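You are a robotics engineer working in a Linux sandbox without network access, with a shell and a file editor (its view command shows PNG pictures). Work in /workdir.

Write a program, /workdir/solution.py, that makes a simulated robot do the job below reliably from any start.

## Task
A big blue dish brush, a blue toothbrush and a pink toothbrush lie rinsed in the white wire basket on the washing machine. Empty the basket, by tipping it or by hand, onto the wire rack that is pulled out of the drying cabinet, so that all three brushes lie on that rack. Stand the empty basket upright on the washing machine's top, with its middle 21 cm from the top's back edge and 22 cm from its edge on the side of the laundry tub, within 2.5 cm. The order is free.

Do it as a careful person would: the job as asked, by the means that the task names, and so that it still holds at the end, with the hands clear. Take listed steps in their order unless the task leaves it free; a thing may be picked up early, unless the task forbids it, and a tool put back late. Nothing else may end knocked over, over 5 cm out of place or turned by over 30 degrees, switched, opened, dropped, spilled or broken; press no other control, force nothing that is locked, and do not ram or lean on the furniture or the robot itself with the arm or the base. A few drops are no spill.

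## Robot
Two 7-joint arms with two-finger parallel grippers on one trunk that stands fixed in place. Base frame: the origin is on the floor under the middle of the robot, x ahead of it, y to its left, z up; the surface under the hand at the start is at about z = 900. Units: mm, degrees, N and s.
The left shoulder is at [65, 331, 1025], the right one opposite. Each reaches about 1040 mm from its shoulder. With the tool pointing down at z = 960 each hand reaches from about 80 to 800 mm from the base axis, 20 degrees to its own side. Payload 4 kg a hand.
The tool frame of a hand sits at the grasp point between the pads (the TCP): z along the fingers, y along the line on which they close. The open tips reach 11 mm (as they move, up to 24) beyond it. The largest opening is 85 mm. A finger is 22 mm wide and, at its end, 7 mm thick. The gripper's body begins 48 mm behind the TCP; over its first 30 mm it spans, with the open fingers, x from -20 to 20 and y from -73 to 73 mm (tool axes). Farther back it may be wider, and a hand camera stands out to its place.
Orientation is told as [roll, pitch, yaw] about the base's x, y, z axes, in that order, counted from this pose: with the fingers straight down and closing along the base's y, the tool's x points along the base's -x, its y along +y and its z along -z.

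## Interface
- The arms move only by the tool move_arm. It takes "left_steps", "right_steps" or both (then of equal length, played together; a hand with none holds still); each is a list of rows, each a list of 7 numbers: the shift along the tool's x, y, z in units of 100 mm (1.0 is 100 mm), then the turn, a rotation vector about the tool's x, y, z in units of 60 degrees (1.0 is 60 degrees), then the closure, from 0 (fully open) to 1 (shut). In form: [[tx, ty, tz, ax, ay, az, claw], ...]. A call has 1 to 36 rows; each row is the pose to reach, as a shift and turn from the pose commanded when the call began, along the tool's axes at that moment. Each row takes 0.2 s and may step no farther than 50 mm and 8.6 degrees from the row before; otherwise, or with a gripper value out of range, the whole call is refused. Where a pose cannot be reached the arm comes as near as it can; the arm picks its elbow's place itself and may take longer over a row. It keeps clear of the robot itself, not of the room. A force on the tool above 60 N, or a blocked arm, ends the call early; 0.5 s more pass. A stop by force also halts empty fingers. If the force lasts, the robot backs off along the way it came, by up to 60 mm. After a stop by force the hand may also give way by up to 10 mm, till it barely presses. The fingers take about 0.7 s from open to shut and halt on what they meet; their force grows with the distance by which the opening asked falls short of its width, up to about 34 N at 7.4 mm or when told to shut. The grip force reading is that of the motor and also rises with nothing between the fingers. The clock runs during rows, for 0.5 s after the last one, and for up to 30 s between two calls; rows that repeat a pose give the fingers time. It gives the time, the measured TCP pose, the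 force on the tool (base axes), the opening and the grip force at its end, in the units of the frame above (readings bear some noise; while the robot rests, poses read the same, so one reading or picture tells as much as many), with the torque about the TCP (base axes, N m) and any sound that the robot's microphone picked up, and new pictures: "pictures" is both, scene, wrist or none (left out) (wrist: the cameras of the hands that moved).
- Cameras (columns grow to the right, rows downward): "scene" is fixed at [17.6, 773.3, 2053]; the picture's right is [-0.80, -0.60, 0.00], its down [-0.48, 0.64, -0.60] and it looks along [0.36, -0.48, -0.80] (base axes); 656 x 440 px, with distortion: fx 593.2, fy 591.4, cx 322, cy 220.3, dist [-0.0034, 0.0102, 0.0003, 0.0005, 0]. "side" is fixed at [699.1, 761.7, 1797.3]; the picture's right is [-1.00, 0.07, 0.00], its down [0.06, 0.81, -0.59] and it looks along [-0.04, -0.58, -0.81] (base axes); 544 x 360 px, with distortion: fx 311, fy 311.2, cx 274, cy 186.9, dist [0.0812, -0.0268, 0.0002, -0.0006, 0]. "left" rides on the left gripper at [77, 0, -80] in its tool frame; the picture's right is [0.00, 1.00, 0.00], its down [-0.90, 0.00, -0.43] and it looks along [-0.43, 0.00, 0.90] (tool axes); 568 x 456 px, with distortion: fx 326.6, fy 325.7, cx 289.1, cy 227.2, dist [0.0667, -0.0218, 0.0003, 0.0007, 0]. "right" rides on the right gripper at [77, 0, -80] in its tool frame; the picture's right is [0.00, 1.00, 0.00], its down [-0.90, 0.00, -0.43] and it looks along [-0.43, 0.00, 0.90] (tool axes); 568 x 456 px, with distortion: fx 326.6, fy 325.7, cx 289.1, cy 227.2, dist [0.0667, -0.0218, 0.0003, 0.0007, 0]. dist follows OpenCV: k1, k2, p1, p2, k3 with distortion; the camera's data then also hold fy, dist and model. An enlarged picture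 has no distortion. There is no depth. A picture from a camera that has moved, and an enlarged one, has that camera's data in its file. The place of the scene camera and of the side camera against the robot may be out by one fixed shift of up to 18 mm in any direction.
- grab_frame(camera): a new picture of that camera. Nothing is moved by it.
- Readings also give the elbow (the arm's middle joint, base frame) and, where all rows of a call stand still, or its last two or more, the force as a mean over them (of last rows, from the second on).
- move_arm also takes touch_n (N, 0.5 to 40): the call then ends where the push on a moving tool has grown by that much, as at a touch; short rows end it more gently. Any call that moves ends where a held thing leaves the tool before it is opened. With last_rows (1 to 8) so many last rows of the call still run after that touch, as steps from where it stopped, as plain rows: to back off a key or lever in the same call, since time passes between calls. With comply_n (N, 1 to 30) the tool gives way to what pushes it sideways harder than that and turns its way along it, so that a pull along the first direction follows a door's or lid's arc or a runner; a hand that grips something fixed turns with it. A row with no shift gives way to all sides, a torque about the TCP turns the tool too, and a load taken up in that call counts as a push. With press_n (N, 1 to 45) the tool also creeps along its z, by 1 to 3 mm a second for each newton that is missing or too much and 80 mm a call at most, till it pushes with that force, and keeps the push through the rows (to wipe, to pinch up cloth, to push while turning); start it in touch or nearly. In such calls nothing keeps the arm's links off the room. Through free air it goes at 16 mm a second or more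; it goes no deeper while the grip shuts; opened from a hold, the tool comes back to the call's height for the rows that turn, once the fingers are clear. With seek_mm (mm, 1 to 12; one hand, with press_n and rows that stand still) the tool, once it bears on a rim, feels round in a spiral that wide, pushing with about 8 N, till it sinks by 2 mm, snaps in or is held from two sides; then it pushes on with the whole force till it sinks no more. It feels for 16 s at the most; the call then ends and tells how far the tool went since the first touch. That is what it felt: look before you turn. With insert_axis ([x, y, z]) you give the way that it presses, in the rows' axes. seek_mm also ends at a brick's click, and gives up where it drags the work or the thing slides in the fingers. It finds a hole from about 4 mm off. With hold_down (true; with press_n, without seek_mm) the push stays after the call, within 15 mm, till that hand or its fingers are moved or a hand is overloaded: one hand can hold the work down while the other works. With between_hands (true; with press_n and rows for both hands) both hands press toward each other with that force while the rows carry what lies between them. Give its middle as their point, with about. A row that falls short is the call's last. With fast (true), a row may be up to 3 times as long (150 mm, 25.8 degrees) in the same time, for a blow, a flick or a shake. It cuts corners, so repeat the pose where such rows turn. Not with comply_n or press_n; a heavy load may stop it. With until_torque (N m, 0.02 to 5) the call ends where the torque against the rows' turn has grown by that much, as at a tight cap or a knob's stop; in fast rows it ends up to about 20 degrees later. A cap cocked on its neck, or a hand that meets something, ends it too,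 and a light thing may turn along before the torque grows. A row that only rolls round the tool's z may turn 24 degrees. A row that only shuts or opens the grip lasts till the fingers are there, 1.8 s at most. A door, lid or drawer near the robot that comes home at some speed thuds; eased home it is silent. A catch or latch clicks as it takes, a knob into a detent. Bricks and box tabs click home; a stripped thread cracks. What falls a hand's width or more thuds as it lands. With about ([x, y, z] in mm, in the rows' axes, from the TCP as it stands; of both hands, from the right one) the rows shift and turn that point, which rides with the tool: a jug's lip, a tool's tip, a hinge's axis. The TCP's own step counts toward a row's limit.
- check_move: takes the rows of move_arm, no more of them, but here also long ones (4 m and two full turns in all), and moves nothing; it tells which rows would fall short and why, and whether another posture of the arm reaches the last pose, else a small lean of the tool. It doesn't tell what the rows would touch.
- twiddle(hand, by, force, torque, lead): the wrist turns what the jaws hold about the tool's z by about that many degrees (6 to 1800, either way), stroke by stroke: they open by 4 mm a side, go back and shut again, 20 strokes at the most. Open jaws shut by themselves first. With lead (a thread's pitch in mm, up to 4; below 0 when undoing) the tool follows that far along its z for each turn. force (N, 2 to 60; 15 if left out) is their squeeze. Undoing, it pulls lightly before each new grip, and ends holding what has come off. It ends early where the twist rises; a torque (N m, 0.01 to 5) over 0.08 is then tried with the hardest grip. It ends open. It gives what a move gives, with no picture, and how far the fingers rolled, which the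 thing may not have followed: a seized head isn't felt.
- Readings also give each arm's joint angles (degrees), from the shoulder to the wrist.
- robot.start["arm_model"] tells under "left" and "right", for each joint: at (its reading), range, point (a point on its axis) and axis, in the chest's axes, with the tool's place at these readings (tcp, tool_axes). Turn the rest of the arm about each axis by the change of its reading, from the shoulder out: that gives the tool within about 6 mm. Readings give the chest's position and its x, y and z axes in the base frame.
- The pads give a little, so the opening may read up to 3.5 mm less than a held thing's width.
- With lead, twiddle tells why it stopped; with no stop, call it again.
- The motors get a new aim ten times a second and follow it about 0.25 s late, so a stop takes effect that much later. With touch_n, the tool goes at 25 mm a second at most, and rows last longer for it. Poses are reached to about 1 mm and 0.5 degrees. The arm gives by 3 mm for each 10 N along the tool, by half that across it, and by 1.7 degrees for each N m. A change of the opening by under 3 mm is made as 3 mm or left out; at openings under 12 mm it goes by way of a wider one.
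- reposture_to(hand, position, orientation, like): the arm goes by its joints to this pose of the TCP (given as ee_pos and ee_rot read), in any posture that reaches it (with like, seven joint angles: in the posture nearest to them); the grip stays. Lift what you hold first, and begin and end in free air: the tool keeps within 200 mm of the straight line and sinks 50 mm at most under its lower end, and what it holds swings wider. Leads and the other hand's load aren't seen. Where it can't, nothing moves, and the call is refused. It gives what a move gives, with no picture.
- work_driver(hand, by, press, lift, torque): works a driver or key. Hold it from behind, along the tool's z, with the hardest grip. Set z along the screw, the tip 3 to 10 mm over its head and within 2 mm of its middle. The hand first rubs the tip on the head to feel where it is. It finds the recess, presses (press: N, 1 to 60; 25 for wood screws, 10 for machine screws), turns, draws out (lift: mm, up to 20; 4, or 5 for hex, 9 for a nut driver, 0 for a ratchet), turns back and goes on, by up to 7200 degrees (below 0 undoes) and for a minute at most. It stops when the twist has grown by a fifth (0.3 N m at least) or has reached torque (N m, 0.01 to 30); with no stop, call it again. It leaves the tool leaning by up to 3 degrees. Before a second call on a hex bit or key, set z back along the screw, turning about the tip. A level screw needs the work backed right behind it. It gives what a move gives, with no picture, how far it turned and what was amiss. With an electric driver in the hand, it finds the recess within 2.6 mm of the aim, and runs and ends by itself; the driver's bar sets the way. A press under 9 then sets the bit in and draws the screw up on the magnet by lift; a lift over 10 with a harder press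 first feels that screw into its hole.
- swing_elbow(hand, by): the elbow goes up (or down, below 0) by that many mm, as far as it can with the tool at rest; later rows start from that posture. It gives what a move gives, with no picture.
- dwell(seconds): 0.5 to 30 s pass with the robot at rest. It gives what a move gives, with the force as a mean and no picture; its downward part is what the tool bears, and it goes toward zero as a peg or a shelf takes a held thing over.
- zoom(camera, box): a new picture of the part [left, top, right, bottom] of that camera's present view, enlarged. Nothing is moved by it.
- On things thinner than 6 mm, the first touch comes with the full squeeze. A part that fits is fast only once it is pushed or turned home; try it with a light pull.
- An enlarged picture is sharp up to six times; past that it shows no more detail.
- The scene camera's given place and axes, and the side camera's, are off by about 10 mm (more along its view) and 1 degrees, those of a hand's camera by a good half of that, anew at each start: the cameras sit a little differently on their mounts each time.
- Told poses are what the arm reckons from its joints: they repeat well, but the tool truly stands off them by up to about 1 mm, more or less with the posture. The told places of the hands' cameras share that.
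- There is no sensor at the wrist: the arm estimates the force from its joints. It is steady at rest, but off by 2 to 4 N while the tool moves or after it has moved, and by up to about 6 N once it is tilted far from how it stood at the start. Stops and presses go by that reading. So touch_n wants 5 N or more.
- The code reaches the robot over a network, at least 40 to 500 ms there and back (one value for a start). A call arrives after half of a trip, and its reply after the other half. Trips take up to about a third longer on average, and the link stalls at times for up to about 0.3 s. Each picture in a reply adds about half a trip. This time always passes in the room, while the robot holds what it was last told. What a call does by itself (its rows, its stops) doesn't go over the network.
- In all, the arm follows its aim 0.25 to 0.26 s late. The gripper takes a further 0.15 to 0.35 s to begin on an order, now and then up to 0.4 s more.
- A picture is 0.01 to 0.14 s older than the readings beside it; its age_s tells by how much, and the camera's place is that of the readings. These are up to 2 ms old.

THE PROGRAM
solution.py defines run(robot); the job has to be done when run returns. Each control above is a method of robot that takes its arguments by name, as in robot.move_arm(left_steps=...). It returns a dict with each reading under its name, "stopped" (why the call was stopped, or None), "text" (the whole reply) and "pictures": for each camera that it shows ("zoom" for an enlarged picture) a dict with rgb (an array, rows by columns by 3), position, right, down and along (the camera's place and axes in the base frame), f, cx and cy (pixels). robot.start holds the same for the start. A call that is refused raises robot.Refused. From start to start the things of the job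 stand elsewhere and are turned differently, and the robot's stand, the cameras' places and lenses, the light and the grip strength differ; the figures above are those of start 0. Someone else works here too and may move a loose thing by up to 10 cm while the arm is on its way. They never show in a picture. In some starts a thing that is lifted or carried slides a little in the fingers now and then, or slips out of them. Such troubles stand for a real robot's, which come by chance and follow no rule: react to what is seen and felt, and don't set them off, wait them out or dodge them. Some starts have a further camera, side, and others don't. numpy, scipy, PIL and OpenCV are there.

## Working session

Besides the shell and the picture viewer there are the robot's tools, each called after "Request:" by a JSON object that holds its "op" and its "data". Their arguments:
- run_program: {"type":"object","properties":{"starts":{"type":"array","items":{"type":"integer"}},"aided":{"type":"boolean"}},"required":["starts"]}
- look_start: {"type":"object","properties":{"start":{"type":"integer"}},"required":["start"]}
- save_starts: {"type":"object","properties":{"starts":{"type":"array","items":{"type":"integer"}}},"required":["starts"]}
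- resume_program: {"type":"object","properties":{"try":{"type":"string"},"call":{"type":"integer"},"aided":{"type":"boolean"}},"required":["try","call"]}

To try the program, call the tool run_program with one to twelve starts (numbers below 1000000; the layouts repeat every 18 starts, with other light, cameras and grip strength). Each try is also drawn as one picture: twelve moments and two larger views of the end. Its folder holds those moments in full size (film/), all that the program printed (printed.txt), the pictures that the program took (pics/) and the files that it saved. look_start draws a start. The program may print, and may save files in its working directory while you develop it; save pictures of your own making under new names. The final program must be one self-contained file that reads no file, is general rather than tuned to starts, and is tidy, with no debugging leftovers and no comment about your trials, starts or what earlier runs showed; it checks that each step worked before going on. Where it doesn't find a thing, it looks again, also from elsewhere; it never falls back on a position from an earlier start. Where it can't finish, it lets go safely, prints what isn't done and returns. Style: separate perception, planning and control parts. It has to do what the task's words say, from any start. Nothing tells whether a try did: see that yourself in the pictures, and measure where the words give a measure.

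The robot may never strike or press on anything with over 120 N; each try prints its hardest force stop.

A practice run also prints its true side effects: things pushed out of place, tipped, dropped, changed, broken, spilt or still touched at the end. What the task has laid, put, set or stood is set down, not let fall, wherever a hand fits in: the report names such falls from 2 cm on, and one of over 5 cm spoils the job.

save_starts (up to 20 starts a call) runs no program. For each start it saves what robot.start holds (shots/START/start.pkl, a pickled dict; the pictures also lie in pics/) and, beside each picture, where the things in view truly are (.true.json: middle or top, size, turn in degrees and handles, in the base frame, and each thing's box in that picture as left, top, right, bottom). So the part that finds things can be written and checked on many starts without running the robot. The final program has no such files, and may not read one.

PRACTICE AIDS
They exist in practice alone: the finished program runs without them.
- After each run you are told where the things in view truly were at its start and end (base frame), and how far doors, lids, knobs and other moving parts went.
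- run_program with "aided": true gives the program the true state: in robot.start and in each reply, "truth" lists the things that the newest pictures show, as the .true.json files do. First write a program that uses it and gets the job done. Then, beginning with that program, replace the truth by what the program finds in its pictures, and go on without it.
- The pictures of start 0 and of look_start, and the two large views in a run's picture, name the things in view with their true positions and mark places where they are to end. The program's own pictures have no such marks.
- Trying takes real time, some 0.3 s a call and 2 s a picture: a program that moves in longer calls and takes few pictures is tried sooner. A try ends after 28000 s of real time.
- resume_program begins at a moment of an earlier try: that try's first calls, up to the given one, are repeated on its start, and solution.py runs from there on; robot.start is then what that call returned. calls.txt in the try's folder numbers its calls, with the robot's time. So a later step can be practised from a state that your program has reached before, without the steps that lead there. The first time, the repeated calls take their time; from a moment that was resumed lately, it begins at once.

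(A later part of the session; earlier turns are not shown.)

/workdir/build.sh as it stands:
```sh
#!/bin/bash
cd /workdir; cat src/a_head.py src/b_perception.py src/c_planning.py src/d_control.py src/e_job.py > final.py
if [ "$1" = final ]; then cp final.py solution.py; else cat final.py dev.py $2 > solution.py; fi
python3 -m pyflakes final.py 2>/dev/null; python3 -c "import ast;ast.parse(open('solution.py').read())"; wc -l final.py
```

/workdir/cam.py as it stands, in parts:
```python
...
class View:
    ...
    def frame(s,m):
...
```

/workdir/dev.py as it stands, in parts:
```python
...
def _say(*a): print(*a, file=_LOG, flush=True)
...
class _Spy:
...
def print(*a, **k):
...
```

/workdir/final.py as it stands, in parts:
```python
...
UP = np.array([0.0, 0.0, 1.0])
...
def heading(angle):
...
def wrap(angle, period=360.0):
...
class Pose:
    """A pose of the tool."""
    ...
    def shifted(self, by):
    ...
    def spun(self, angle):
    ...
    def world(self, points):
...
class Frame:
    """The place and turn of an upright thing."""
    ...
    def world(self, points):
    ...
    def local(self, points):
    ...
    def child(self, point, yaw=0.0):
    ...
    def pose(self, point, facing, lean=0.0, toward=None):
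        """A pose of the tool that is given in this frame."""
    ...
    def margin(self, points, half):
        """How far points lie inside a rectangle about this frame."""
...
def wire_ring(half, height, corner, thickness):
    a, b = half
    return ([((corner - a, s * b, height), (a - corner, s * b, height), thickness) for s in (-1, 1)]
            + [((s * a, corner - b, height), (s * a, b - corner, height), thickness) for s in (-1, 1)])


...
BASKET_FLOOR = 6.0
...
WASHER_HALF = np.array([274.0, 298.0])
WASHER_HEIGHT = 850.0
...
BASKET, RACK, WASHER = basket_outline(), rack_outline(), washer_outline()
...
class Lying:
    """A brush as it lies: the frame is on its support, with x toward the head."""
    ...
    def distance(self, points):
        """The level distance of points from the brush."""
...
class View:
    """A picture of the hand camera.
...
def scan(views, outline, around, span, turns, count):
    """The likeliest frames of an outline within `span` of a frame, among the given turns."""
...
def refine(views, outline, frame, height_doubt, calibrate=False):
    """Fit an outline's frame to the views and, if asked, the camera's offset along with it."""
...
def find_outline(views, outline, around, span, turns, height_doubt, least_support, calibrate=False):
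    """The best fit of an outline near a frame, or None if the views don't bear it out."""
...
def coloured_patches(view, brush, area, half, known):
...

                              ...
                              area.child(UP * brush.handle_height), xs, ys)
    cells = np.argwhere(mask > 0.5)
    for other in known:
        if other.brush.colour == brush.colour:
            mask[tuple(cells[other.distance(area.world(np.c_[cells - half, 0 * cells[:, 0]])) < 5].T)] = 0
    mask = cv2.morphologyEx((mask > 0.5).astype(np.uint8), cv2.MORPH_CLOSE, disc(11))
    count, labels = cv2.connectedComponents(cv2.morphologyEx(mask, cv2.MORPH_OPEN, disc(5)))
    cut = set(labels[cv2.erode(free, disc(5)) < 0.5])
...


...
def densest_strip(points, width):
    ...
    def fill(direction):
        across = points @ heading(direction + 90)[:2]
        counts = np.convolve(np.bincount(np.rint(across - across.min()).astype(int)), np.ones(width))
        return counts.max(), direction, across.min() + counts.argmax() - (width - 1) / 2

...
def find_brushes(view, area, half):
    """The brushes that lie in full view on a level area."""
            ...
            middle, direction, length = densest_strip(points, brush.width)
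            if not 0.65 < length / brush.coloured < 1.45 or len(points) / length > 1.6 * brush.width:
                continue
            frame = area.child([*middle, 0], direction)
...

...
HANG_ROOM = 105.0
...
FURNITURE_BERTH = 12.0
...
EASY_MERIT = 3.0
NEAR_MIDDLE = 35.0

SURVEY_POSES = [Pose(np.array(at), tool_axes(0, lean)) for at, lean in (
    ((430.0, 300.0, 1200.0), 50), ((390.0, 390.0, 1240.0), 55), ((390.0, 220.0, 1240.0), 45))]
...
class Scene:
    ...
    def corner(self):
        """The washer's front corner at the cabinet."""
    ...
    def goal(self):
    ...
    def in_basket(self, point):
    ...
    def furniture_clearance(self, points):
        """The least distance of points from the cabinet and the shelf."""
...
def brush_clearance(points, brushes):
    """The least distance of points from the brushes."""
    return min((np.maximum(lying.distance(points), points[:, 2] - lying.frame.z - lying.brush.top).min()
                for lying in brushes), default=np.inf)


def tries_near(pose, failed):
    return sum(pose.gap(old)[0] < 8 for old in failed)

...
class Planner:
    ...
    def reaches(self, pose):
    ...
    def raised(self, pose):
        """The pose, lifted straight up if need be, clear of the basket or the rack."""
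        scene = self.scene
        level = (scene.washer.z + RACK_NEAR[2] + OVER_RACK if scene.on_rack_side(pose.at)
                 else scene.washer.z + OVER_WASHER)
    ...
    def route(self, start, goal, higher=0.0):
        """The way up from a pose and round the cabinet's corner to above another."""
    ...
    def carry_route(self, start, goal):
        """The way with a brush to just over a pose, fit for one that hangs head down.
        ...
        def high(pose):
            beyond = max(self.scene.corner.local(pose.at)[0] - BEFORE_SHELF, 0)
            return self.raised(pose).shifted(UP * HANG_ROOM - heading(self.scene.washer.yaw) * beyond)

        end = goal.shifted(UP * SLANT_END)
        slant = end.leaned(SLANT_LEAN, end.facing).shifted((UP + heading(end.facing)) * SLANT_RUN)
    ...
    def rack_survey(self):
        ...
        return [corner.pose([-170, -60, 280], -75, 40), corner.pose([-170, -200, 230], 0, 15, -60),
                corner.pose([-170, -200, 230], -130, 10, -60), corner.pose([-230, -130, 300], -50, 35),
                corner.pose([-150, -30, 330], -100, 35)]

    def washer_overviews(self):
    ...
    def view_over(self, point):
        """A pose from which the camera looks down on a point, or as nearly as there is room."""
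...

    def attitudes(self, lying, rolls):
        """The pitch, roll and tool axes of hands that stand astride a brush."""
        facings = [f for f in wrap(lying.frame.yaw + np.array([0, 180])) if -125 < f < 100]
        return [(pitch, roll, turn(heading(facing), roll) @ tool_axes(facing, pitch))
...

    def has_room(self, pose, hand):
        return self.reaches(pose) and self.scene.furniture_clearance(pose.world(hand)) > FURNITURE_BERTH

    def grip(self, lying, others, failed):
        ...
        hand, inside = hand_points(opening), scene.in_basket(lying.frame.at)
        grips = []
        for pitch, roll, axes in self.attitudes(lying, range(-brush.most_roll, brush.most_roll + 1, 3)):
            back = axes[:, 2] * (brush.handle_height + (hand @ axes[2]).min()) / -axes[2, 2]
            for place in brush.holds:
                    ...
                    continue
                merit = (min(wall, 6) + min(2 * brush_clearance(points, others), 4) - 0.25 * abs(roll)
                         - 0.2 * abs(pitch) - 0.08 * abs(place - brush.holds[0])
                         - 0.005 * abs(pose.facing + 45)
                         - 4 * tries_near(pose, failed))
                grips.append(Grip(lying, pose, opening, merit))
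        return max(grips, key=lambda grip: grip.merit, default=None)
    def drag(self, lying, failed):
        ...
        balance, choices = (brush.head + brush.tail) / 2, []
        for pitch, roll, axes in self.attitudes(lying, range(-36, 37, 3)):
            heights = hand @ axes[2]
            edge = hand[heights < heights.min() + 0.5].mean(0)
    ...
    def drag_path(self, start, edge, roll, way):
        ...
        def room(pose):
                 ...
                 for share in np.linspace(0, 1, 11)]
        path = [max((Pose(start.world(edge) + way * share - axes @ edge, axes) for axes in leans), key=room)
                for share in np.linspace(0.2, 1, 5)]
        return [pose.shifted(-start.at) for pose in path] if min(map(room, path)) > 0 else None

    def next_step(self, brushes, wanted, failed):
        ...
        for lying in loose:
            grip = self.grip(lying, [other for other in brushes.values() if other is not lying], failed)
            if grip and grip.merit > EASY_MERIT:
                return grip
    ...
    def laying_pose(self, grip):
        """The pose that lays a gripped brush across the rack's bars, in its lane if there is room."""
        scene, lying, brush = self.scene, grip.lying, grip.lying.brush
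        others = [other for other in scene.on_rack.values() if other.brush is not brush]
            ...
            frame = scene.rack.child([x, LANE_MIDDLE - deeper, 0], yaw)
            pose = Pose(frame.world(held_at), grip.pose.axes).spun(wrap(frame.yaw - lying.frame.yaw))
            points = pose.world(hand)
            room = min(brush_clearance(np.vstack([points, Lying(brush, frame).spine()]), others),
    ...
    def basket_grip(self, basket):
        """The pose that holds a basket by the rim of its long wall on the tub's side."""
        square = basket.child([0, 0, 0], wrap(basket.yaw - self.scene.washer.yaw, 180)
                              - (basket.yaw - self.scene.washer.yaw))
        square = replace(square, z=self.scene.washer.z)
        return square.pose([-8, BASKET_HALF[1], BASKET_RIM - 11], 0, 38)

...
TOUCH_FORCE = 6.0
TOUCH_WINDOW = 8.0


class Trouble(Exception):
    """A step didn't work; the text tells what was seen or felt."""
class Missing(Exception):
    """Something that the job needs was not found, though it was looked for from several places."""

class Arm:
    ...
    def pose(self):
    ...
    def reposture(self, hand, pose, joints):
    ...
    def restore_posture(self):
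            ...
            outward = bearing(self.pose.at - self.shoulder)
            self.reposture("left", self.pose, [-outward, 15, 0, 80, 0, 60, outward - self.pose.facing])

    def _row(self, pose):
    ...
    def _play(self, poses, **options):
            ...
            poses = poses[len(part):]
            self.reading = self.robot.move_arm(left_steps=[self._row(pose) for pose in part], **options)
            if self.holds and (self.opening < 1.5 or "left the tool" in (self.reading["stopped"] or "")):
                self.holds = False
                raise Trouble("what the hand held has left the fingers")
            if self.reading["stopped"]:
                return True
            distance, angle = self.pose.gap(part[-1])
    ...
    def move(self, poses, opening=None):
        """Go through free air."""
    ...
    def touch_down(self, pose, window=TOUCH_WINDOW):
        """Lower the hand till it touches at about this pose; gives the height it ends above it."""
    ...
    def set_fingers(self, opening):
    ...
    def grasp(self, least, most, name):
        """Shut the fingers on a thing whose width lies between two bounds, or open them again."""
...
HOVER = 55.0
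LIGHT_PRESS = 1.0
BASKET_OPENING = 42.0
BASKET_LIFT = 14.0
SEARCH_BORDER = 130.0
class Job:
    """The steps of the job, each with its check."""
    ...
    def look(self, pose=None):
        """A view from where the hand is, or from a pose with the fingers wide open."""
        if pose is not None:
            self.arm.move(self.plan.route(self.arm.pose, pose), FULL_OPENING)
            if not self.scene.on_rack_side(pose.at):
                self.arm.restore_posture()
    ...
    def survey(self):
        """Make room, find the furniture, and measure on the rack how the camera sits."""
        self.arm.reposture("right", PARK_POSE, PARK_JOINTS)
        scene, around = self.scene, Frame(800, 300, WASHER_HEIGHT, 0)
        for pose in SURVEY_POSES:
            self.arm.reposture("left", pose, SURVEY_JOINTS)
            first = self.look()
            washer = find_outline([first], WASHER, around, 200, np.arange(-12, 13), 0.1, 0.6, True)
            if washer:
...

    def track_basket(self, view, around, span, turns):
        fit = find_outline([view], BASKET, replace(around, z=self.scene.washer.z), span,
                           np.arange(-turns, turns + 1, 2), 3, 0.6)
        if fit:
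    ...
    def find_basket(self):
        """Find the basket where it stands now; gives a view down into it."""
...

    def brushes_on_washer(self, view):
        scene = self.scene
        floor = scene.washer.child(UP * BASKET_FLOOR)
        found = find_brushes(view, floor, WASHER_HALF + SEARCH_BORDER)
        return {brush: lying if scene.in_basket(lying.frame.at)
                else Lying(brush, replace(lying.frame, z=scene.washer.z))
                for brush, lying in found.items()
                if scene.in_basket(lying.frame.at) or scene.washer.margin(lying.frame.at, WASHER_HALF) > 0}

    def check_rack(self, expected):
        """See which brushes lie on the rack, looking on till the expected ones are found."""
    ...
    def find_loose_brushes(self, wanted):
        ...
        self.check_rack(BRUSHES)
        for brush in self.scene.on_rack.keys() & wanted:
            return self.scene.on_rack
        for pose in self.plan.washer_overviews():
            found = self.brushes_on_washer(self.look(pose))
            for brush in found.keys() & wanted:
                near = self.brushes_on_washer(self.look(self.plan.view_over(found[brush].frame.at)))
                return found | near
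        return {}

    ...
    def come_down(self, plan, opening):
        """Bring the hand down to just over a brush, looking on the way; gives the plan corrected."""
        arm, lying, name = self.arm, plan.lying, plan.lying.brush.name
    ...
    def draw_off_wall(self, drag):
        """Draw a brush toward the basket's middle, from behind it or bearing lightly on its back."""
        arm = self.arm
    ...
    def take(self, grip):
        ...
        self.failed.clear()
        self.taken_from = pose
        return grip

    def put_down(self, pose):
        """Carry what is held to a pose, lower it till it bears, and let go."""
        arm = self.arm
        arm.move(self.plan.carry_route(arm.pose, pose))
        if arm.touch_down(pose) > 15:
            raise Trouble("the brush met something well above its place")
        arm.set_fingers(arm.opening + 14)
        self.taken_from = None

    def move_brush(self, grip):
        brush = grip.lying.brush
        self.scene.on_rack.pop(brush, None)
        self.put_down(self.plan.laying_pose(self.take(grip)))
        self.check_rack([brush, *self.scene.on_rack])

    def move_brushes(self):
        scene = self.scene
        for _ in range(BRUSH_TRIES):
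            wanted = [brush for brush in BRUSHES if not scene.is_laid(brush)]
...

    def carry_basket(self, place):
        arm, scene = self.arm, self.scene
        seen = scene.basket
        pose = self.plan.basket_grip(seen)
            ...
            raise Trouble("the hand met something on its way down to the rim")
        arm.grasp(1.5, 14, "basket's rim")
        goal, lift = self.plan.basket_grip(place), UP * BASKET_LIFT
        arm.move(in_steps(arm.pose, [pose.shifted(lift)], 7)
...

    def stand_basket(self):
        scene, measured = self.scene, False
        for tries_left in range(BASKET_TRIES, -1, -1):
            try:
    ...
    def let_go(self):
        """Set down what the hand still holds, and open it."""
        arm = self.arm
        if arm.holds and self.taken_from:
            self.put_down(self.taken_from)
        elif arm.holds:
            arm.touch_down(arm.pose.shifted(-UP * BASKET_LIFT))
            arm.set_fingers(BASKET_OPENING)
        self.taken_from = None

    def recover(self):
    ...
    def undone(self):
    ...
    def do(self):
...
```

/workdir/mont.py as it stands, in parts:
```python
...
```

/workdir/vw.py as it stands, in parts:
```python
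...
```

```bash
cd /workdir; python3 - <<'E'
import re
def sub(path, pairs):
    s=open(path).read()
    for a,b in pairs:
        assert s.count(a)==1,(path,a,s.count(a))
        s=s.replace(a,b)
    open(path,'w').write(s)

sub('src/a_head.py',[
('''    return ([((corner - a, s * b, height), (a - corner, s * b, height), thickness) for s in (-1, 1)]
            + [((s * a, corner - b, height), (s * a, b - corner, height), thickness) for s in (-1, 1)])
''','''    sides = [side for s in (-1, 1) for side in (((corner - a, s * b), (a - corner, s * b)),
                                                ((s * a, corner - b), (s * a, b - corner)))]
    return [((*start, height), (*end, height), thickness) for start, end in sides]
'''),
])
sub('src/b_perception.py',[
('''    cells = np.argwhere(mask > 0.5)
    for other in known:
        if other.brush.colour == brush.colour:
            mask[tuple(cells[other.distance(area.world(np.c_[cells - half, 0 * cells[:, 0]])) < 5].T)] = 0
''','''    cells = np.argwhere(mask > 0.5)
    points = area.world(np.c_[cells - half, np.zeros(len(cells))])
    for other in known:
        if other.brush.colour == brush.colour:
            mask[tuple(cells[other.distance(points) < 5].T)] = 0
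'''),
('''        counts = np.convolve(np.bincount(np.rint(across - across.min()).astype(int)), np.ones(width))
''','''        rows = np.rint(across - across.min()).astype(int)
        counts = np.convolve(np.bincount(rows), np.ones(width))
'''),
('''            if not 0.65 < length / brush.coloured < 1.45 or len(points) / length > 1.6 * brush.width:
''','''            slender = len(points) <= 1.6 * brush.width * length
            if not (slender and 0.65 < length / brush.coloured < 1.45):
'''),
])
sub('src/c_planning.py',[
('''    return min((np.maximum(lying.distance(points), points[:, 2] - lying.frame.z - lying.brush.top).min()
                for lying in brushes), default=np.inf)
''','''    def clearance(lying):
        above = points[:, 2] - lying.frame.z - lying.brush.top
        return np.maximum(lying.distance(points), above).min()

    return min(map(clearance, brushes), default=np.inf)
'''),
('''            return self.raised(pose).shifted(UP * HANG_ROOM - heading(self.scene.washer.yaw) * beyond)

''','''            return self.raised(pose).shifted(UP * HANG_ROOM - backward * beyond)

        backward = heading(self.scene.washer.yaw)
'''),
('''                corner.pose([-170, -200, 230], -130, 10, -60), corner.pose([-230, -130, 300], -50, 35),
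                corner.pose([-150, -30, 330], -100, 35)]
''','''                corner.pose([-170, -200, 230], -130, 10, -60),
                corner.pose([-230, -130, 300], -50, 35), corner.pose([-150, -30, 330], -100, 35)]
'''),
('''        return self.reaches(pose) and self.scene.furniture_clearance(pose.world(hand)) > FURNITURE_BERTH
''','''        return (self.reaches(pose)
                and self.scene.furniture_clearance(pose.world(hand)) > FURNITURE_BERTH)
'''),
('''        grips = []
        for pitch, roll, axes in self.attitudes(lying, range(-brush.most_roll, brush.most_roll + 1, 3)):
''','''        grips = []
        for pitch, roll, axes in self.attitudes(lying, brush.most_roll):
'''),
('''        for pitch, roll, axes in self.attitudes(lying, range(-36, 37, 3)):
''','''        for pitch, roll, axes in self.attitudes(lying, DRAG_ROLL):
'''),
('''    def attitudes(self, lying, rolls):
        """The pitch, roll and tool axes of hands that stand astride a brush."""
''','''    def attitudes(self, lying, most_roll):
        """The pitch, roll and tool axes of hands that stand astride a brush."""
        rolls = range(-most_roll, most_roll + 1, 3)
'''),
('''NEAR_MIDDLE = 35.0
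''','''NEAR_MIDDLE = 35.0
DRAG_ROLL = 36
'''),
('''                merit = (min(wall, 6) + min(2 * brush_clearance(points, others), 4) - 0.25 * abs(roll)
                         - 0.2 * abs(pitch) - 0.08 * abs(place - brush.holds[0])
                         - 0.005 * abs(pose.facing + 45)
                         - 4 * tries_near(pose, failed))
''','''                merit = (min(wall, 6) + min(2 * brush_clearance(points, others), 4)
                         - 0.25 * abs(roll) - 0.2 * abs(pitch) - 0.08 * abs(place - brush.holds[0])
                         - 0.005 * abs(pose.facing + 45) - 4 * tries_near(pose, failed))
'''),
('''        path = [max((Pose(start.world(edge) + way * share - axes @ edge, axes) for axes in leans), key=room)
                for share in np.linspace(0.2, 1, 5)]
''','''        path = [max((Pose(point - axes @ edge, axes) for axes in leans), key=room)
                for point in start.world(edge) + np.outer(np.linspace(0.2, 1, 5), way)]
'''),
('''            grip = self.grip(lying, [other for other in brushes.values() if other is not lying], failed)
''','''            others = [other for other in brushes.values() if other is not lying]
            grip = self.grip(lying, others, failed)
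'''),
('''        """The pose that lays a gripped brush across the rack's bars, in its lane if there is room."""
''','''        """The pose that lays a gripped brush across the rack's bars, in its lane if it can."""
'''),
('''            pose = Pose(frame.world(held_at), grip.pose.axes).spun(wrap(frame.yaw - lying.frame.yaw))
''','''            pose = Pose(frame.world(held_at), grip.pose.axes).spun(frame.yaw - lying.frame.yaw)
'''),
('''        square = basket.child([0, 0, 0], wrap(basket.yaw - self.scene.washer.yaw, 180)
                              - (basket.yaw - self.scene.washer.yaw))
        square = replace(square, z=self.scene.washer.z)
''','''        washer = self.scene.washer
        square = replace(basket, z=washer.z, yaw=washer.yaw + wrap(basket.yaw - washer.yaw, 180))
'''),
('''SURVEY_POSES = [''','''WORK_AREA = Frame(800, 300, WASHER_HEIGHT, 0)
SURVEY_POSES = ['''),
])
sub('src/d_control.py',[
('''    """Something that the job needs was not found, though it was looked for from several places."""''',
 '''    """Something that the job needs was looked for from several places and not found."""'''),
('''            self.reposture("left", self.pose, [-outward, 15, 0, 80, 0, 60, outward - self.pose.facing])
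''','''            joints = [-outward, 15, 0, 80, 0, 60, outward - self.pose.facing]
            self.reposture("left", self.pose, joints)
'''),
('''            self.reading = self.robot.move_arm(left_steps=[self._row(pose) for pose in part], **options)
            if self.holds and (self.opening < 1.5 or "left the tool" in (self.reading["stopped"] or "")):
                self.holds = False
                raise Trouble("what the hand held has left the fingers")
            if self.reading["stopped"]:
''','''            self.reading = self.robot.move_arm(left_steps=list(map(self._row, part)), **options)
            stopped = self.reading["stopped"] or ""
            if self.holds and (self.opening < EMPTY_OPENING or "left the tool" in stopped):
                self.holds = False
                raise Trouble("what the hand held has left the fingers")
            if stopped:
'''),
('''TOUCH_WINDOW = 8.0
''','''TOUCH_WINDOW = 8.0
EMPTY_OPENING = 1.5
'''),
])
sub('src/e_job.py',[
('''        if pose is not None:
            self.arm.move(''','''        if pose is not None:
            self.let_go()
            self.arm.move('''),
('''        scene, around = self.scene, Frame(800, 300, WASHER_HEIGHT, 0)
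''','''        scene = self.scene
'''),
('''find_outline([first], WASHER, around, 200, np.arange(-12, 13), 0.1, 0.6, True)''',
 '''find_outline([first], WASHER, WORK_AREA, 200, np.arange(-12, 13),
                                  0.1, 0.6, True)'''),
('''        floor = scene.washer.child(UP * BASKET_FLOOR)
        found = find_brushes(view, floor, WASHER_HALF + SEARCH_BORDER)
        return {brush: lying if scene.in_basket(lying.frame.at)
                else Lying(brush, replace(lying.frame, z=scene.washer.z))
                for brush, lying in found.items()
                if scene.in_basket(lying.frame.at) or scene.washer.margin(lying.frame.at, WASHER_HALF) > 0}
''','''        floor, found = scene.washer.child(UP * BASKET_FLOOR), {}
        for brush, lying in find_brushes(view, floor, WASHER_HALF + SEARCH_BORDER).items():
            if scene.in_basket(lying.frame.at):
                found[brush] = lying
            elif scene.washer.margin(lying.frame.at, WASHER_HALF) > 0:
                found[brush] = Lying(brush, replace(lying.frame, z=scene.washer.z))
        return found
'''),
('''    def brushes_on_washer(self, view):
''','''    def brushes_on_washer(self, view):
        """The brushes that a view shows in the basket or beside it."""
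'''),
('''        for brush in self.scene.on_rack.keys() & wanted:
            return self.scene.on_rack
''','''        if self.scene.on_rack.keys() & wanted:
            return self.scene.on_rack
'''),
('''            for brush in found.keys() & wanted:
                near = self.brushes_on_washer(self.look(self.plan.view_over(found[brush].frame.at)))
                return found | near
''','''            places = [found[brush].frame.at for brush in wanted if brush in found]
            if places:
                return found | self.brushes_on_washer(self.look(self.plan.view_over(places[0])))
'''),
('''        """Bring the hand down to just over a brush, looking on the way; gives the plan corrected."""''',
 '''        """Lower the hand to just over a brush, looking on the way; gives the plan corrected."""'''),
('''        """Draw a brush toward the basket's middle, from behind it or bearing lightly on its back."""''',
 '''        """Draw a brush toward the basket's middle, from behind or bearing lightly on its back."""'''),
('''        self.taken_from = pose
        return grip

    def put_down(self, pose):
        """Carry what is held to a pose, lower it till it bears, and let go."""
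        arm = self.arm
        arm.move(self.plan.carry_route(arm.pose, pose))
        if arm.touch_down(pose) > 15:
            raise Trouble("the brush met something well above its place")
        arm.set_fingers(arm.opening + 14)
        self.taken_from = None

    def move_brush(self, grip):
        brush = grip.lying.brush
        self.scene.on_rack.pop(brush, None)
        self.put_down(self.plan.laying_pose(self.take(grip)))
        self.check_rack([brush, *self.scene.on_rack])
''','''        self.taken_from = pose
        return grip

    def put_down(self, pose):
        """Lower the held brush to a pose till it bears, and let go."""
        self.arm.touch_down(pose)
        self.arm.set_fingers(self.arm.opening + RELEASE_GAP)

    def move_brush(self, grip):
        """Take a brush to the rack and see that it lies there."""
        arm, brush = self.arm, grip.lying.brush
        self.scene.on_rack.pop(brush, None)
        place = self.plan.laying_pose(self.take(grip))
        arm.move(self.plan.carry_route(arm.pose, place))
        self.put_down(place)
        self.check_rack([brush, *self.scene.on_rack])
'''),
('''    def move_brushes(self):
''','''    def move_brushes(self):
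        """Bring the brushes to the rack, choosing each step from a new look."""
'''),
('''    def carry_basket(self, place):
''','''    def carry_basket(self, place):
        """Take the basket by its rim, lift it just off the top and set it down at a place."""
'''),
('''        arm.grasp(1.5, 14, "basket's rim")
''','''        arm.grasp(EMPTY_OPENING, 14, "basket's rim")
        self.taken_from = None
'''),
('''    def stand_basket(self):
''','''    def stand_basket(self):
        """Move the basket till it is seen to stand at its goal."""
'''),
('''        """Set down what the hand still holds, and open it."""
        arm = self.arm
        if arm.holds and self.taken_from:
            self.put_down(self.taken_from)
        elif arm.holds:
            arm.touch_down(arm.pose.shifted(-UP * BASKET_LIFT))
            arm.set_fingers(BASKET_OPENING)
        self.taken_from = None
''','''        """If the hand still holds a brush, lay it back; if the basket, set it down on the spot."""
        arm = self.arm
        if arm.holds and self.taken_from:
            arm.move(self.plan.route(arm.pose, self.taken_from))
            self.put_down(self.taken_from)
        elif arm.holds:
            arm.touch_down(arm.pose.shifted(-UP * BASKET_LIFT))
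            arm.set_fingers(BASKET_OPENING)
'''),
('''LIGHT_PRESS = 1.0
''','''LIGHT_PRESS = 1.0
RELEASE_GAP = 14.0
'''),
('''    def track_basket(self, view, around, span, turns):
''','''    def track_basket(self, view, around, span, turns):
        """Look for the basket within a span and so many degrees of a frame; True if it shows."""
'''),
])
E
cp final.py v/final_prev.py; ./build.sh dev; awk 'length>100 {print FILENAME": "FNR": "length}' src/*.py
cat > unused.py <<'E'
import ast,re,collections
s=open('final.py').read(); t=ast.parse(s)
names=set()
for n in ast.walk(t):
    if isinstance(n,(ast.FunctionDef,ast.ClassDef)): names.add(n.name)
    elif isinstance(n,ast.Name) and isinstance(n.ctx,ast.Store): names.add(n.id)
    elif isinstance(n,ast.Attribute) and isinstance(n.ctx,ast.Store): names.add(n.attr)
    elif isinstance(n,ast.alias): names.add(n.asname or n.name)
    elif isinstance(n,ast.arg): names.add(n.arg)
loads=collections.Counter()
for n in ast.walk(t):
    if isinstance(n,ast.Name) and isinstance(n.ctx,ast.Load): loads[n.id]+=1
    elif isinstance(n,ast.Attribute) and isinstance(n.ctx,ast.Load): loads[n.attr]+=1
print('never loaded:',sorted(n for n in names if not loads[n]))
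for f in ast.walk(t):
    if isinstance(f,ast.FunctionDef):
        st={n.id for n in ast.walk(f) if isinstance(n,ast.Name) and isinstance(n.ctx,ast.Store)}|{a.arg for a in f.args.args}
        ld={n.id for n in ast.walk(f) if isinstance(n,ast.Name) and isinstance(n.ctx,ast.Load)}
        u=st-ld-{'_'}
        if u: print(f.name,u)
import builtins
print('undefined:',sorted({n.id for n in ast.walk(t) if isinstance(n,ast.Name)}-names-set(dir(builtins))))
E
python3 unused.py; cat x3.py; cat t7.py | head -40
```

```text
1346 final.py
never loaded: ['_', '__init__', 'run', 'score']
scan {'score'}
attitudes {'self'}
undefined: ['trouble']

Arm.shoulder = np.array([65.4, 330.9, 1024.9])
def shove(job, brush, side, to_y, view=None):
    """push a brush to a wall with the shut fingers (test set-up)"""
    sc, arm = job.scene, job.arm
    l = job.brushes_on_washer(job.find_basket())[brush]
    y = sc.basket.local(l.frame.at)[1]
    c = l.frame.world([(brush.head + brush.tail) / 2 + (25 if brush is DISH_BRUSH else 0), 0, 0]); n = heading(sc.basket.yaw + 90) * side
    h = hand_points(0); gap = brush.width / 2 + 2
    def at(p, roll):
        axes = turn(heading(sc.basket.yaw), roll * side) @ tool_axes(sc.basket.yaw, 10)
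        pose = Pose(p, axes); w = pose.world(h); low = w[w[:, 2] < w[:, 2].min() + 12]
        return pose.shifted(UP * (p[2] + 2 - w[:, 2].min()) - n * ((low - p) @ n).max())
    a = at(c - n * (gap + 3), 3); b = at(c + n * (abs(to_y - y) - gap), 24)
    arm.move(job.plan.route(arm.pose, a), 0); arm.feel(job.plan.line(arm.pose, a)); arm.move(in_steps(a, [b], 4, 2))
    arm.move(in_steps(b, [b.shifted(-n * 8 + UP * 8)]))
def run(robot):
    robot = _Spy(robot)
    try:
        job = Job(robot); sc = job.scene; arm = job.arm
        sc.washer, sc.rack, sc.basket = Frame(826, 299, 850, .3), Frame(470.4, -287, 902, .4), Frame(727, 360, 850, .4)
        job.offset = np.array([-6.1, -1.9, 5.9, 0.4, 0.3, 0.2])
        SETUP(job)
        job.move_brushes()
    finally: _pk.dump(_VIEWS, open("views.pkl", "wb"))
def SETUP(job):
    shove(job, DISH_BRUSH, 1, 74)
    br = job.brushes_on_washer(job.find_basket())
    job.move_brush(job.plan.next_step(br, [PINK_BRUSH], []))
    shove(job, BLUE_BRUSH, -1, -90)
    _say("SETUP DONE")
import json,glob,os,time
exec(open('final.py').read())
SH=np.array([65.4,330.9,1024.9])
def layout(s):
    T={}
    for f in glob.glob(f'/workdir/shots/{s}/pics/*.true.json'):
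        d=json.load(open(f))
        for t in (d if isinstance(d,list) else d.get('things',d)): T.setdefault(t['name'],t)
    w=T['washing machine top']['top']; r=T['top of the middle drying rack']['top']; b=T['freezer basket']['centre']
    return Scene(Frame(w[0],w[1],850,0),Frame(r[0],r[1],902,0),Frame(b[0],b[1],850,0))
def show(g):
    if g is None: return 'None'
    z=g.pose.axes[:,2]; l=g.lying.frame.local(g.pose.at)
    return f"{type(g).__name__[0]}{g.lying.brush.name[:4]} p{np.degrees(np.arcsin(z[0])):.0f} r{np.degrees(np.arcsin(z[1])):.0f} s{l[0]:.0f} m{getattr(g,'merit',0):.1f}"
if __name__=='__main__':
  for s in range(18):
    sc=layout(s); P=Planner(sc,SH)
    br={b:Lying(b,sc.basket.child([x,y,6])) for b,x,y in((DISH_BRUSH,0,35),(PINK_BRUSH,-62,-31),(BLUE_BRUSH,8,-6))}
    out=[]
    while br:
        g=P.next_step(br,list(br),[]); 
        if not isinstance(g,Grip): out.append(show(g)); break
        lp=P.laying_pose(g); b=g.lying.brush
        spin=wrap(lp.facing-g.pose.facing); held=g.lying.frame.local(g.pose.at)
        fr=Frame(lp.at[0],lp.at[1],902,-90).child([-held[0],-held[1],0]); sc.on_rack[b]=Lying(b,fr); del br[b]
        tilt=np.degrees(np.arccos(np.clip((lp.axes@g.pose.axes.T)[2,2],-1,1)))
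        out.append(show(g)+f" ->{sc.rack.local(fr.at)[:2].round().astype(int)} t{tilt:.0f}")
    print(s,' | '.join(out), P.reaches(P.basket_grip(sc.goal)))
```

```bash
cd /workdir; python3 - <<'E'
s=open('src/c_planning.py').read()
a=s.index('    def attitudes(self'); b=s.index('    def has_room')
body=s[a:b]; s=s[:a]+s[b:]
body=''.join(l[4:] if l.strip() else l for l in body.splitlines(True)).replace('(self, ','(')
s=s.replace('def tries_near(',body+'\ndef tries_near(').replace('self.attitudes(','attitudes(')
open('src/c_planning.py','w').write(s)
E
cat > x6.py <<'E'

def run(robot):
    robot = _Spy(robot)
    try:
        job = Job(robot); sc = job.scene
        job.survey(); job.find_basket()
        # test set-up: stand the full basket turned and far back
        job.carry_basket(sc.washer.child([60, -110, 0], 25))
        job.recover(); _say("SETUP DONE")
        sc.basket = None; job.survey = lambda: None
        job.do(); print(job.undone())
    finally: _pk.dump(_VIEWS, open("views.pkl", "wb"))
E
./build.sh dev x6.py; sed -n '/^def attitudes/,/^def tries_near/p' final.py; python3 t7.py | tail -4
```

```text
1347 final.py
def attitudes(lying, most_roll):
    """The pitch, roll and tool axes of hands that stand astride a brush."""
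    rolls = range(-most_roll, most_roll + 1, 3)
    facings = [f for f in wrap(lying.frame.yaw + np.array([0, 180])) if -125 < f < 100]
    return [(pitch, roll, turn(heading(facing), roll) @ tool_axes(facing, pitch))
            for facing, pitch, roll in product(facings, range(-15, 26, 5), rolls)]


def tries_near(pose, failed):
14 Gdish p0 r9 s5 m7.5 ->[-172   70] t0 | Gpink p0 r-3 s-10 m7.4 ->[-100   70] t0 | Gblue p5 r0 s8 m8.8 ->[-44  70] t0 True
15 Gdish p0 r9 s5 m7.5 ->[-172   70] t0 | Gpink p0 r-3 s-10 m7.4 ->[-100   70] t0 | Gblue p0 r0 s10 m9.8 ->[-44  70] t0 True
16 Gdish p0 r9 s5 m7.5 ->[-172   70] t0 | Gpink p0 r-3 s-10 m7.4 ->[-100   70] t0 | Gblue p0 r0 s10 m9.8 ->[-44  70] t0 True
17 Gdish p0 r9 s5 m7.5 ->[-172   70] t0 | Gpink p0 r-3 s-10 m7.4 ->[-100   70] t0 | Gblue p0 r0 s10 m9.8 ->[-44  70] t0 True
```

Request:
{"op": "run_program", "data": {"starts": [18], "aided": true}}

```text
start 18: the program ran to its end; ended at 386 s after 169 calls; force stops 0; side effects: none; picture: runs/025_start18/film.png
truly, at the start (base frame, mm): dish brush middle [727.0, 396.0, 876.0], turned 0.0 degrees; top of the middle drying rack top [470.0, -285.0, 900.0], turned -90.0 degrees; toothbrush middle [697.0, 331.0, 864.0], turned 0.0 degrees; toothbrush middle [767.0, 356.0, 864.0], turned 0.0 degrees; freezer basket middle [727.0, 361.0, 935.0], turned -90.0 degrees; washing machine top top [825.0, 300.0, 850.0], turned -90.0 degrees; middle drying rack middle [470.0, -285.0, 896.0], slid to 360.0 (shut 0.0, open 360.0); washing machine start button middle [544.0, 45.0, 760.0], slid to -0.0 (shut 0.0, open 2.0); washing machine power button middle [544.0, 150.0, 760.0], slid to -0.0 (shut 0.0, open 2.0)
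truly, at the end (base frame, mm): dish brush middle [302.0, -217.0, 920.0], turned -89.0 degrees; top of the middle drying rack top [470.0, -285.0, 900.0], turned -90.0 degrees; toothbrush middle [370.0, -250.0, 908.0], turned -91.0 degrees; toothbrush middle [426.0, -250.0, 908.0], turned -90.0 degrees; freezer basket middle [891.0, 376.0, 935.0], turned -90.0 degrees; washing machine top top [825.0, 300.0, 850.0], turned -90.0 degrees; middle drying rack middle [470.0, -285.0, 896.0], slid to 360.0 (shut 0.0, open 360.0)
truly, parts that move: middle drying rack slides from 0 (shut) to 360 (open) mm: 360 at the start, 360 to 360 on the way, 360 at the end; washing machine start button slides from 0 (shut) to 2 (open) mm: -0 at the start, -0 to -0 on the way, -0 at the end; washing machine power button slides from 0 (shut) to 2 (open) mm: -0 at the start, -0 to -0 on the way, -0 at the end; washing machine program dial turns from 0 (shut) to 315 (open) degrees: 0 at the start, 0 to 0 on the way, 0 at the end; drying cabinet door turns from 0 (shut) to 86 (open) degrees: 86 at the start, 86 to 86 on the way, 86 at the end; washing machine soap drawer slides from 0 (shut) to 200 (open) mm: 0 at the start, 0 to 0 on the way, 0 at the end; washing machine drum turns from 0 (shut) to 120 (open) degrees: 0 at the start, 0 to 0 on the way, 0 at the end; top drying rack slides from 0 (shut) to 360 (open) mm: 0 at the start, 0 to 0 on the way, 0 at the end
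Trying again: the basket didn't show from above its rim.
Trying again: the basket didn't show from above its rim.
Trying again: the basket didn't show from above its rim.
Trying again: the basket didn't show from above its rim.
Trying again: the basket didn't show from above its rim.
Trying again: what the hand held has left the fingers.
[]
```

```bash
cd /workdir; python3 brief.py 025_start18; grep -n -B6 "didn't show" runs/025_start18/dev.txt | cut -c1-200 | head -40
```

```text
== 025_start18
   p4 basket [726.5, 359.4, 853.7, 0.4, 0.9]
   p7 basket [891.8, 188.1, 854.5, 25.6, 0.87]
   p8 dish [877, 218, 856] 24 | pink [849, 134, 856] 25 | blue [902, 186, 856] -154
   p10 find_outline B None
PRINT Trying again: the basket didn't show from above its rim.
   p11 dish [877, 218, 856] 24 | pink [849, 133, 856] 26 | blue [902, 186, 856] -155
   p13 find_outline B None
PRINT Trying again: the basket didn't show from above its rim.
   p14 dish [877, 218, 856] 24 | pink [848, 133, 856] 26 | blue [901, 186, 856] -153
   p16 find_outline B None
PRINT Trying again: the basket didn't show from above its rim.
   p17 dish [877, 218, 856] 24 | pink [849, 133, 856] 26 | blue [902, 186, 856] -154
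   p19 find_outline B None
PRINT Trying again: the basket didn't show from above its rim.
   p20 dish [877, 218, 856] 24 | pink [849, 134, 856] 26 | blue [902, 186, 856] -154
   p22 find_outline B None
PRINT Trying again: the basket didn't show from above its rim.
   p23 dish [877, 218, 856] 24 | pink [849, 133, 856] 26 | blue [902, 186, 856] -154
   p26 basket [732.9, 327.2, 854.0, 0.6, 0.91]
   p26 dish [734, 359, 856] 0 | pink [671, 294, 856] 2 | blue [742, 319, 856] 2
     grip dish brush [739.4, 359.0, 881.0] z[-0.0, 0.1, -0.99] face 1 merit 8.3
   p29 dish [298, -219, 903] -89
   p30 pink [672, 294, 856] 3 | blue [742, 320, 856] 2
     grip pink [662.0, 295.8, 881.4] z[0.01, -0.1, -0.99] face 3 merit 6.7
111 move 36  t 245.8 [662.0, 297.3, 1024.9] [5.9, 0.4, -176.8] w 0.0 F [0.2, 0.4, -0.2] stopped in row 4 (left hand): the held thing left the tool;
PRINT Trying again: what the hand held has left the fingers.
   p33 pink [665, 287, 856] 6 | blue [742, 319, 856] 2
     grip pink [669.1, 289.8, 882.9] z[-0.16, -0.12, -0.98] face 6 merit 3.4
   p36 dish [300, -219, 903] -89 | pink [373, -221, 903] -92
   p37 blue [742, 317, 856] 4
     grip blue [750.8, 317.8, 880.2] z[0.09, 0.01, -1.0] face 4 merit 8.8
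   p40 dish [300, -219, 903] -89 | pink [371, -220, 903] -91 | blue [425, -218, 903] -90
   p45 basket [890.9, 375.8, 854.1, 0.6, 0.96]
   p46 dish [300, -219, 903] -89 | pink [372, -221, 903] -91 | blue [425, -219, 903] -90
PRINT []
45-30 picture 9
46-    find_outline B [890.5, 188.8, 853.9] 25.7 s0.91 v0.81 [-6.0, -1.7, 5.9, 0.4, 0.3, 0.2] (1.1s)
47-31 move 5  t 85.9 [839.8, 275.7, 1111.6] [0.7, 38.8, -153.8] w 42.4 F [0.4, 0.8, 0.7] q [22.0, 48.0, 31.0, 36.0, -4.0, 65.0, -32.0] 
48-32 move 2  t 87.0 [840.1, 275.6, 1051.2] [0.1, 38.4, -154.2] w 42.4 F [-0.7, 0.3, 2.1] q [24.0, 48.0, 31.0, 47.0, -3.0, 56.0, -34.0] 
49-33 picture 10
50-    find_outline B None (1.2s)
51:PRINT Trying again: the basket didn't show from above its rim.
--
64-38 picture 12
65-    find_outline B [890.3, 188.6, 854.2] 25.7 s0.88 v0.81 [-6.0, -1.7, 5.9, 0.4, 0.3, 0.2] (1.3s)
66-39 move 5  t 98.2 [840.1, 274.4, 1110.8] [0.6, 38.9, -154.3] w 42.4 F [0.2, -0.3, 2.0] q [21.0, 48.0, 30.0, 37.0, -2.0, 65.0, -32.0] 
67-40 move 2  t 99.4 [839.1, 276.1, 1051.8] [-0.1, 38.2, -154.2] w 42.4 F [1.4, 2.2, 3.2] q [23.0, 48.0, 30.0, 47.0, -1.0, 56.0, -34.0] 
68-41 picture 13
69-    find_outline B None (1.1s)
70:PRINT Trying again: the basket didn't show from above its rim.
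--
83-46 picture 15
84-    find_outline B [890.5, 188.9, 854.2] 25.7 s0.89 v0.81 [-6.0, -1.7, 5.9, 0.4, 0.3, 0.2] (1.4s)
85-47 move 5  t 111.7 [840.3, 276.2, 1111.6] [0.7, 38.8, -154.1] w 42.0 F [1.1, 1.8, 0.7] q [22.0, 48.0, 30.0, 36.0, -3.0, 65.0, -32.0] 
86-48 move 2  t 112.8 [839.5, 274.4, 1050.5] [-0.5, 38.3, -154.3] w 42.0 F [2.0, 1.2, 0.7] q [24.0, 49.0, 31.0, 46.0, -2.0, 56.0, -34.0] 
87-49 picture 16
88-    find_outline B None (1.2s)
89:PRINT Trying again: the basket didn't show from above its rim.
--
102-54 picture 18
103-    find_outline B [890.4, 188.7, 854.7] 25.7 s0.90 v0.82 [-6.0, -1.7, 5.9, 0.4, 0.3, 0.2] (1.1s)
104-55 move 5  t 125.5 [839.1, 275.5, 1110.3] [0.9, 38.7, -153.6] w 42.0 F [0.3, 0.7, 0.8] q [21.0, 48.0, 29.0, 37.0, -2.0, 65.0, -33.0] 
105-56 move 2  t 126.6 [839.1, 275.3, 1051.7] [-0.5, 38.1, -154.5] w 42.0 F [1.2, 0.3, 0.6] q [24.0, 49.0, 32.0, 46.0, -3.0, 57.0, -34.0] 
106-57 picture 19
107-    find_outline B None (1.1s)
108:PRINT Trying again: the basket didn't show from above its rim.
--
121-62 picture 21
122-    find_outline B [890.5, 189.0, 854.3] 25.7 s0.89 v0.81 [-6.0, -1.7, 5.9, 0.4, 0.3, 0.2] (1.4s)
123-63 move 5  t 139.4 [840.1, 276.0, 1110.9] [1.0, 38.8, -153.9] w 42.0 F [1.3, 1.8, 2.2] q [21.0, 48.0, 30.0, 37.0, -3.0, 65.0, -32.0] 
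124-64 move 2  t 140.7 [839.4, 274.7, 1051.3] [-0.3, 38.0, -154.8] w 42.0 F [0.7, 1.7, -0.2] q [23.0, 48.0, 30.0, 46.0, -2.0, 56.0, -34.0] 
125-65 picture 22
126-    find_outline B None (1.1s)
127:PRINT Trying again: the basket didn't show from above its rim.
```

View /workdir/runs/025_start18/film.png

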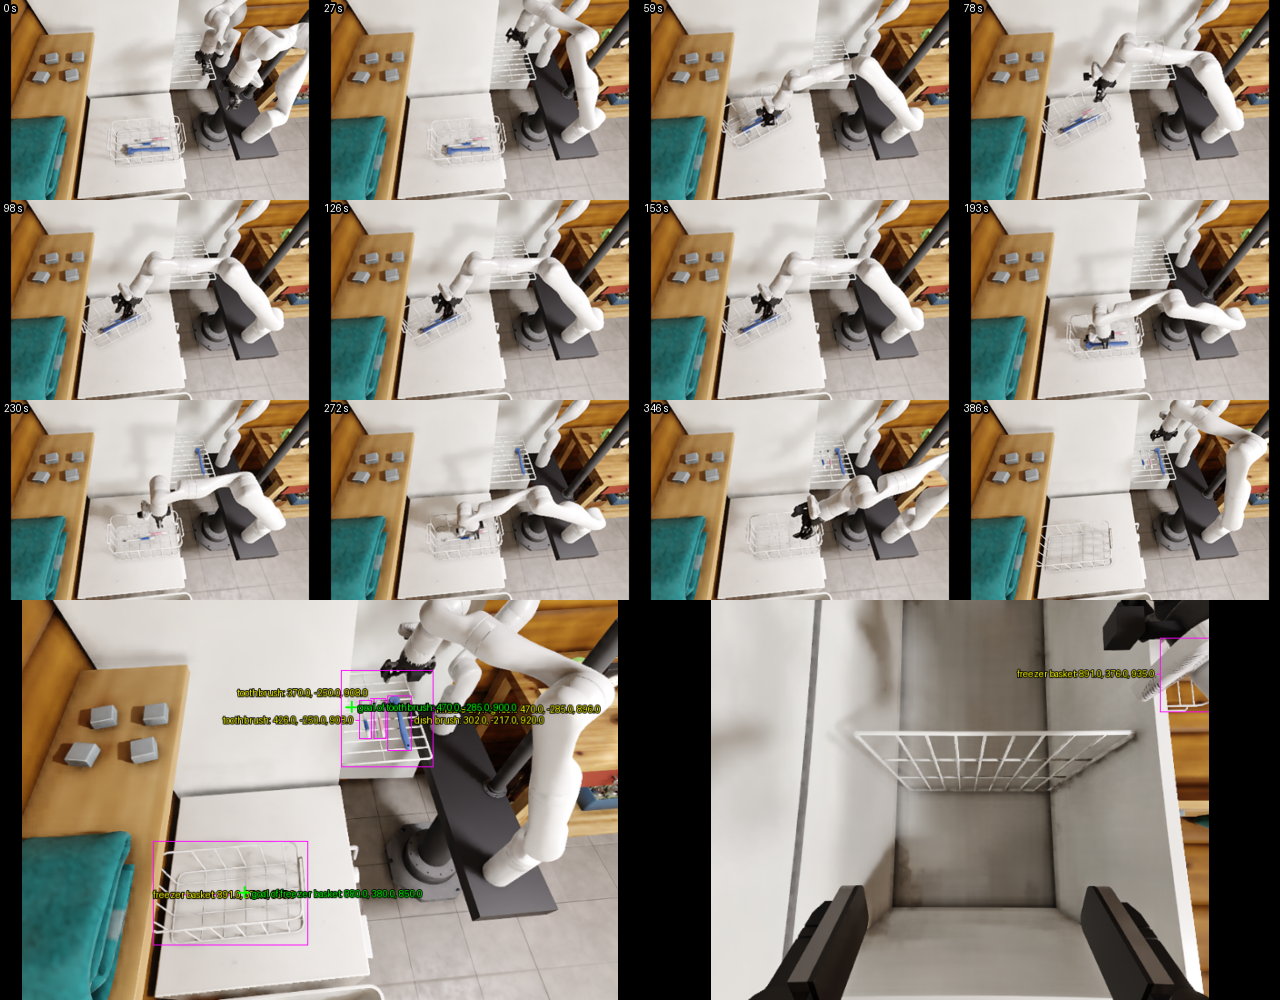

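```bash
cd /workdir; cat > t11.py <<'E'
import pickle,re,glob,sys
exec(open('final.py').read())
def cases(run):
    L=open(f'runs/{run}/dev.txt').read().splitlines(); V=pickle.load(open(f'runs/{run}/views.pkl','rb'))
    off=None;B=None
    for i,l in enumerate(L):
        if 'find_outline R [' in l: off=np.array(eval(re.findall(r'\[[^]]*\]',l)[1]))
        if 'picture' in l:
            k=int(l.split()[-1])
            if 38<V[k]['width']<46 and 'find_outline B' in L[i+1] and B is not None: yield k,View(V[k]['pic'],V[k]['width'],off),B,V[k]
        if 'find_outline B [' in l:
            v=[float(x) for x in re.findall(r'-?\d+\.\d+',l)[:4]]; B=Frame(v[0],v[1],850,v[3])
if __name__=='__main__':
    for run in sys.argv[1:]:
        for k,view,B,raw in list(cases(run))[:6]:
            fits=[refine([view],BASKET,f,3) for f in scan([view],BASKET,B,130,np.arange(-24,25,2),3)]
            d=refine([view],BASKET,B,3)
            f=lambda t:f"{B.local(t.frame.at)[:2].round().astype(int)} {t.frame.yaw-B.yaw:.0f} s{t.support:.2f} v{t.visible:.2f}"
            print(run,k,'direct',f(d),'| scan',' ; '.join(map(f,fits)))
E
python3 t11.py 025_start18 024_start45 024_start46 024_start52 024_start53 017_start24 017_start25 017_start26 017_start29 017_start30 017_start31 017_start32 017_start33; python3 vw.py 2 1 025_start18:10,25
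```

```text
025_start18 6 direct [ 1 -1] -0 s0.84 v0.44 | scan [60 -1] -0 s0.59 v0.53 ; [ 1 -1] -0 s0.85 v0.44 ; [122  -7] -0 s0.42 v0.60
025_start18 10 direct [ 0 -2] -0 s0.78 v0.44 | scan [ 1 -9] 1 s0.31 v0.45 ; [ 61 -11] 0 s0.23 v0.53 ; [121 -10] 0 s0.27 v0.59
025_start18 13 direct [ 0 -1] -0 s0.75 v0.44 | scan [  2 -10] 1 s0.30 v0.45 ; [61 -7] 0 s0.46 v0.53 ; [121  -6] 0 s0.47 v0.59
025_start18 16 direct [ 0 -2] 0 s0.84 v0.44 | scan [61 -7] -0 s0.41 v0.53 ; [ 1 -5] 1 s0.66 v0.45 ; [121  -8] -0 s0.40 v0.59
025_start18 19 direct [ 0 -1] 0 s0.85 v0.45 | scan [61 -7] 0 s0.39 v0.53 ; [ 2 -9] 1 s0.31 v0.45 ; [88 -4] 1 s0.38 v0.56
025_start18 22 direct [ 0 -2] 0 s0.84 v0.45 | scan [ 2 -9] 1 s0.32 v0.45 ; [60 -6] 0 s0.43 v0.53 ; [121 -10] 0 s0.24 v0.58
024_start45 23 direct [0 0] 0 s0.93 v0.49 | scan [61 -4] 0 s0.44 v0.57 ; [0 0] 0 s0.92 v0.49 ; [121  -4] -0 s0.45 v0.62
024_start46 26 direct [ 0 -1] -0 s0.86 v0.47 | scan [120  -1] -0 s0.52 v0.59 ; [ 0 -1] -0 s0.86 v0.47 ; [121  35] 0 s0.31 v0.60
024_start52 26 direct [-1 -1] 0 s0.90 v0.45 | scan [-1 -1] 0 s0.90 v0.45 ; [59 -1] 0 s0.60 v0.53 ; [79 -1] -0 s0.50 v0.55
024_start52 28 direct [0 0] 0 s0.87 v0.45 | scan [0 0] 0 s0.87 v0.45 ; [120  -1] 0 s0.61 v0.57 ; [61 -1] 0 s0.58 v0.53
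024_start53 23 direct [ 0 -1] 0 s0.94 v0.47 | scan [ 0 -1] 0 s0.93 v0.47 ; [60 -2] -0 s0.63 v0.55 ; [120  -2] -0 s0.55 v0.61
017_start24 23 direct [0 0] -0 s0.92 v0.45 | scan [0 0] -0 s0.92 v0.45 ; [61 -5] 1 s0.45 v0.53 ; [120  -1] 0 s0.55 v0.57
017_start25 30 direct [ 0 -2] -0 s0.90 v0.46 | scan [ 0 -1] -0 s0.88 v0.46 ; [60 -2] -0 s0.61 v0.53 ; [120  -3] -0 s0.53 v0.58
017_start26 20 direct [0 0] 0 s0.95 v0.45 | scan [0 0] 0 s0.95 v0.45 ; [60  0] 0 s0.67 v0.53 ; [120  -5] 1 s0.40 v0.59
017_start29 23 direct [ 0 -1] 0 s0.87 v0.47 | scan [ 0 -1] 0 s0.87 v0.47 ; [60 -2] 0 s0.60 v0.55 ; [121  -3] -1 s0.50 v0.60
017_start30 23 direct [ 0 -1] 0 s0.94 v0.43 | scan [60 -1] 0 s0.66 v0.51 ; [ 0 -1] 0 s0.94 v0.43 ; [120  -1] 0 s0.60 v0.55
017_start31 23 direct [0 0] -0 s0.91 v0.45 | scan [0 0] -0 s0.91 v0.45 ; [60  0] -0 s0.67 v0.54 ; [121  -3] -0 s0.55 v0.56
017_start32 20 direct [0 0] -0 s0.89 v0.42 | scan [-1  0] -0 s0.90 v0.42 ; [59  0] -0 s0.64 v0.49 ; [121  -3] -1 s0.44 v0.54
017_start33 20 direct [ 0 -1] 0 s0.92 v0.46 | scan [61 -5] -0 s0.44 v0.55 ; [ 0 -1] 0 s0.92 v0.46 ; [120  -3] -0 s0.54 v0.60
```

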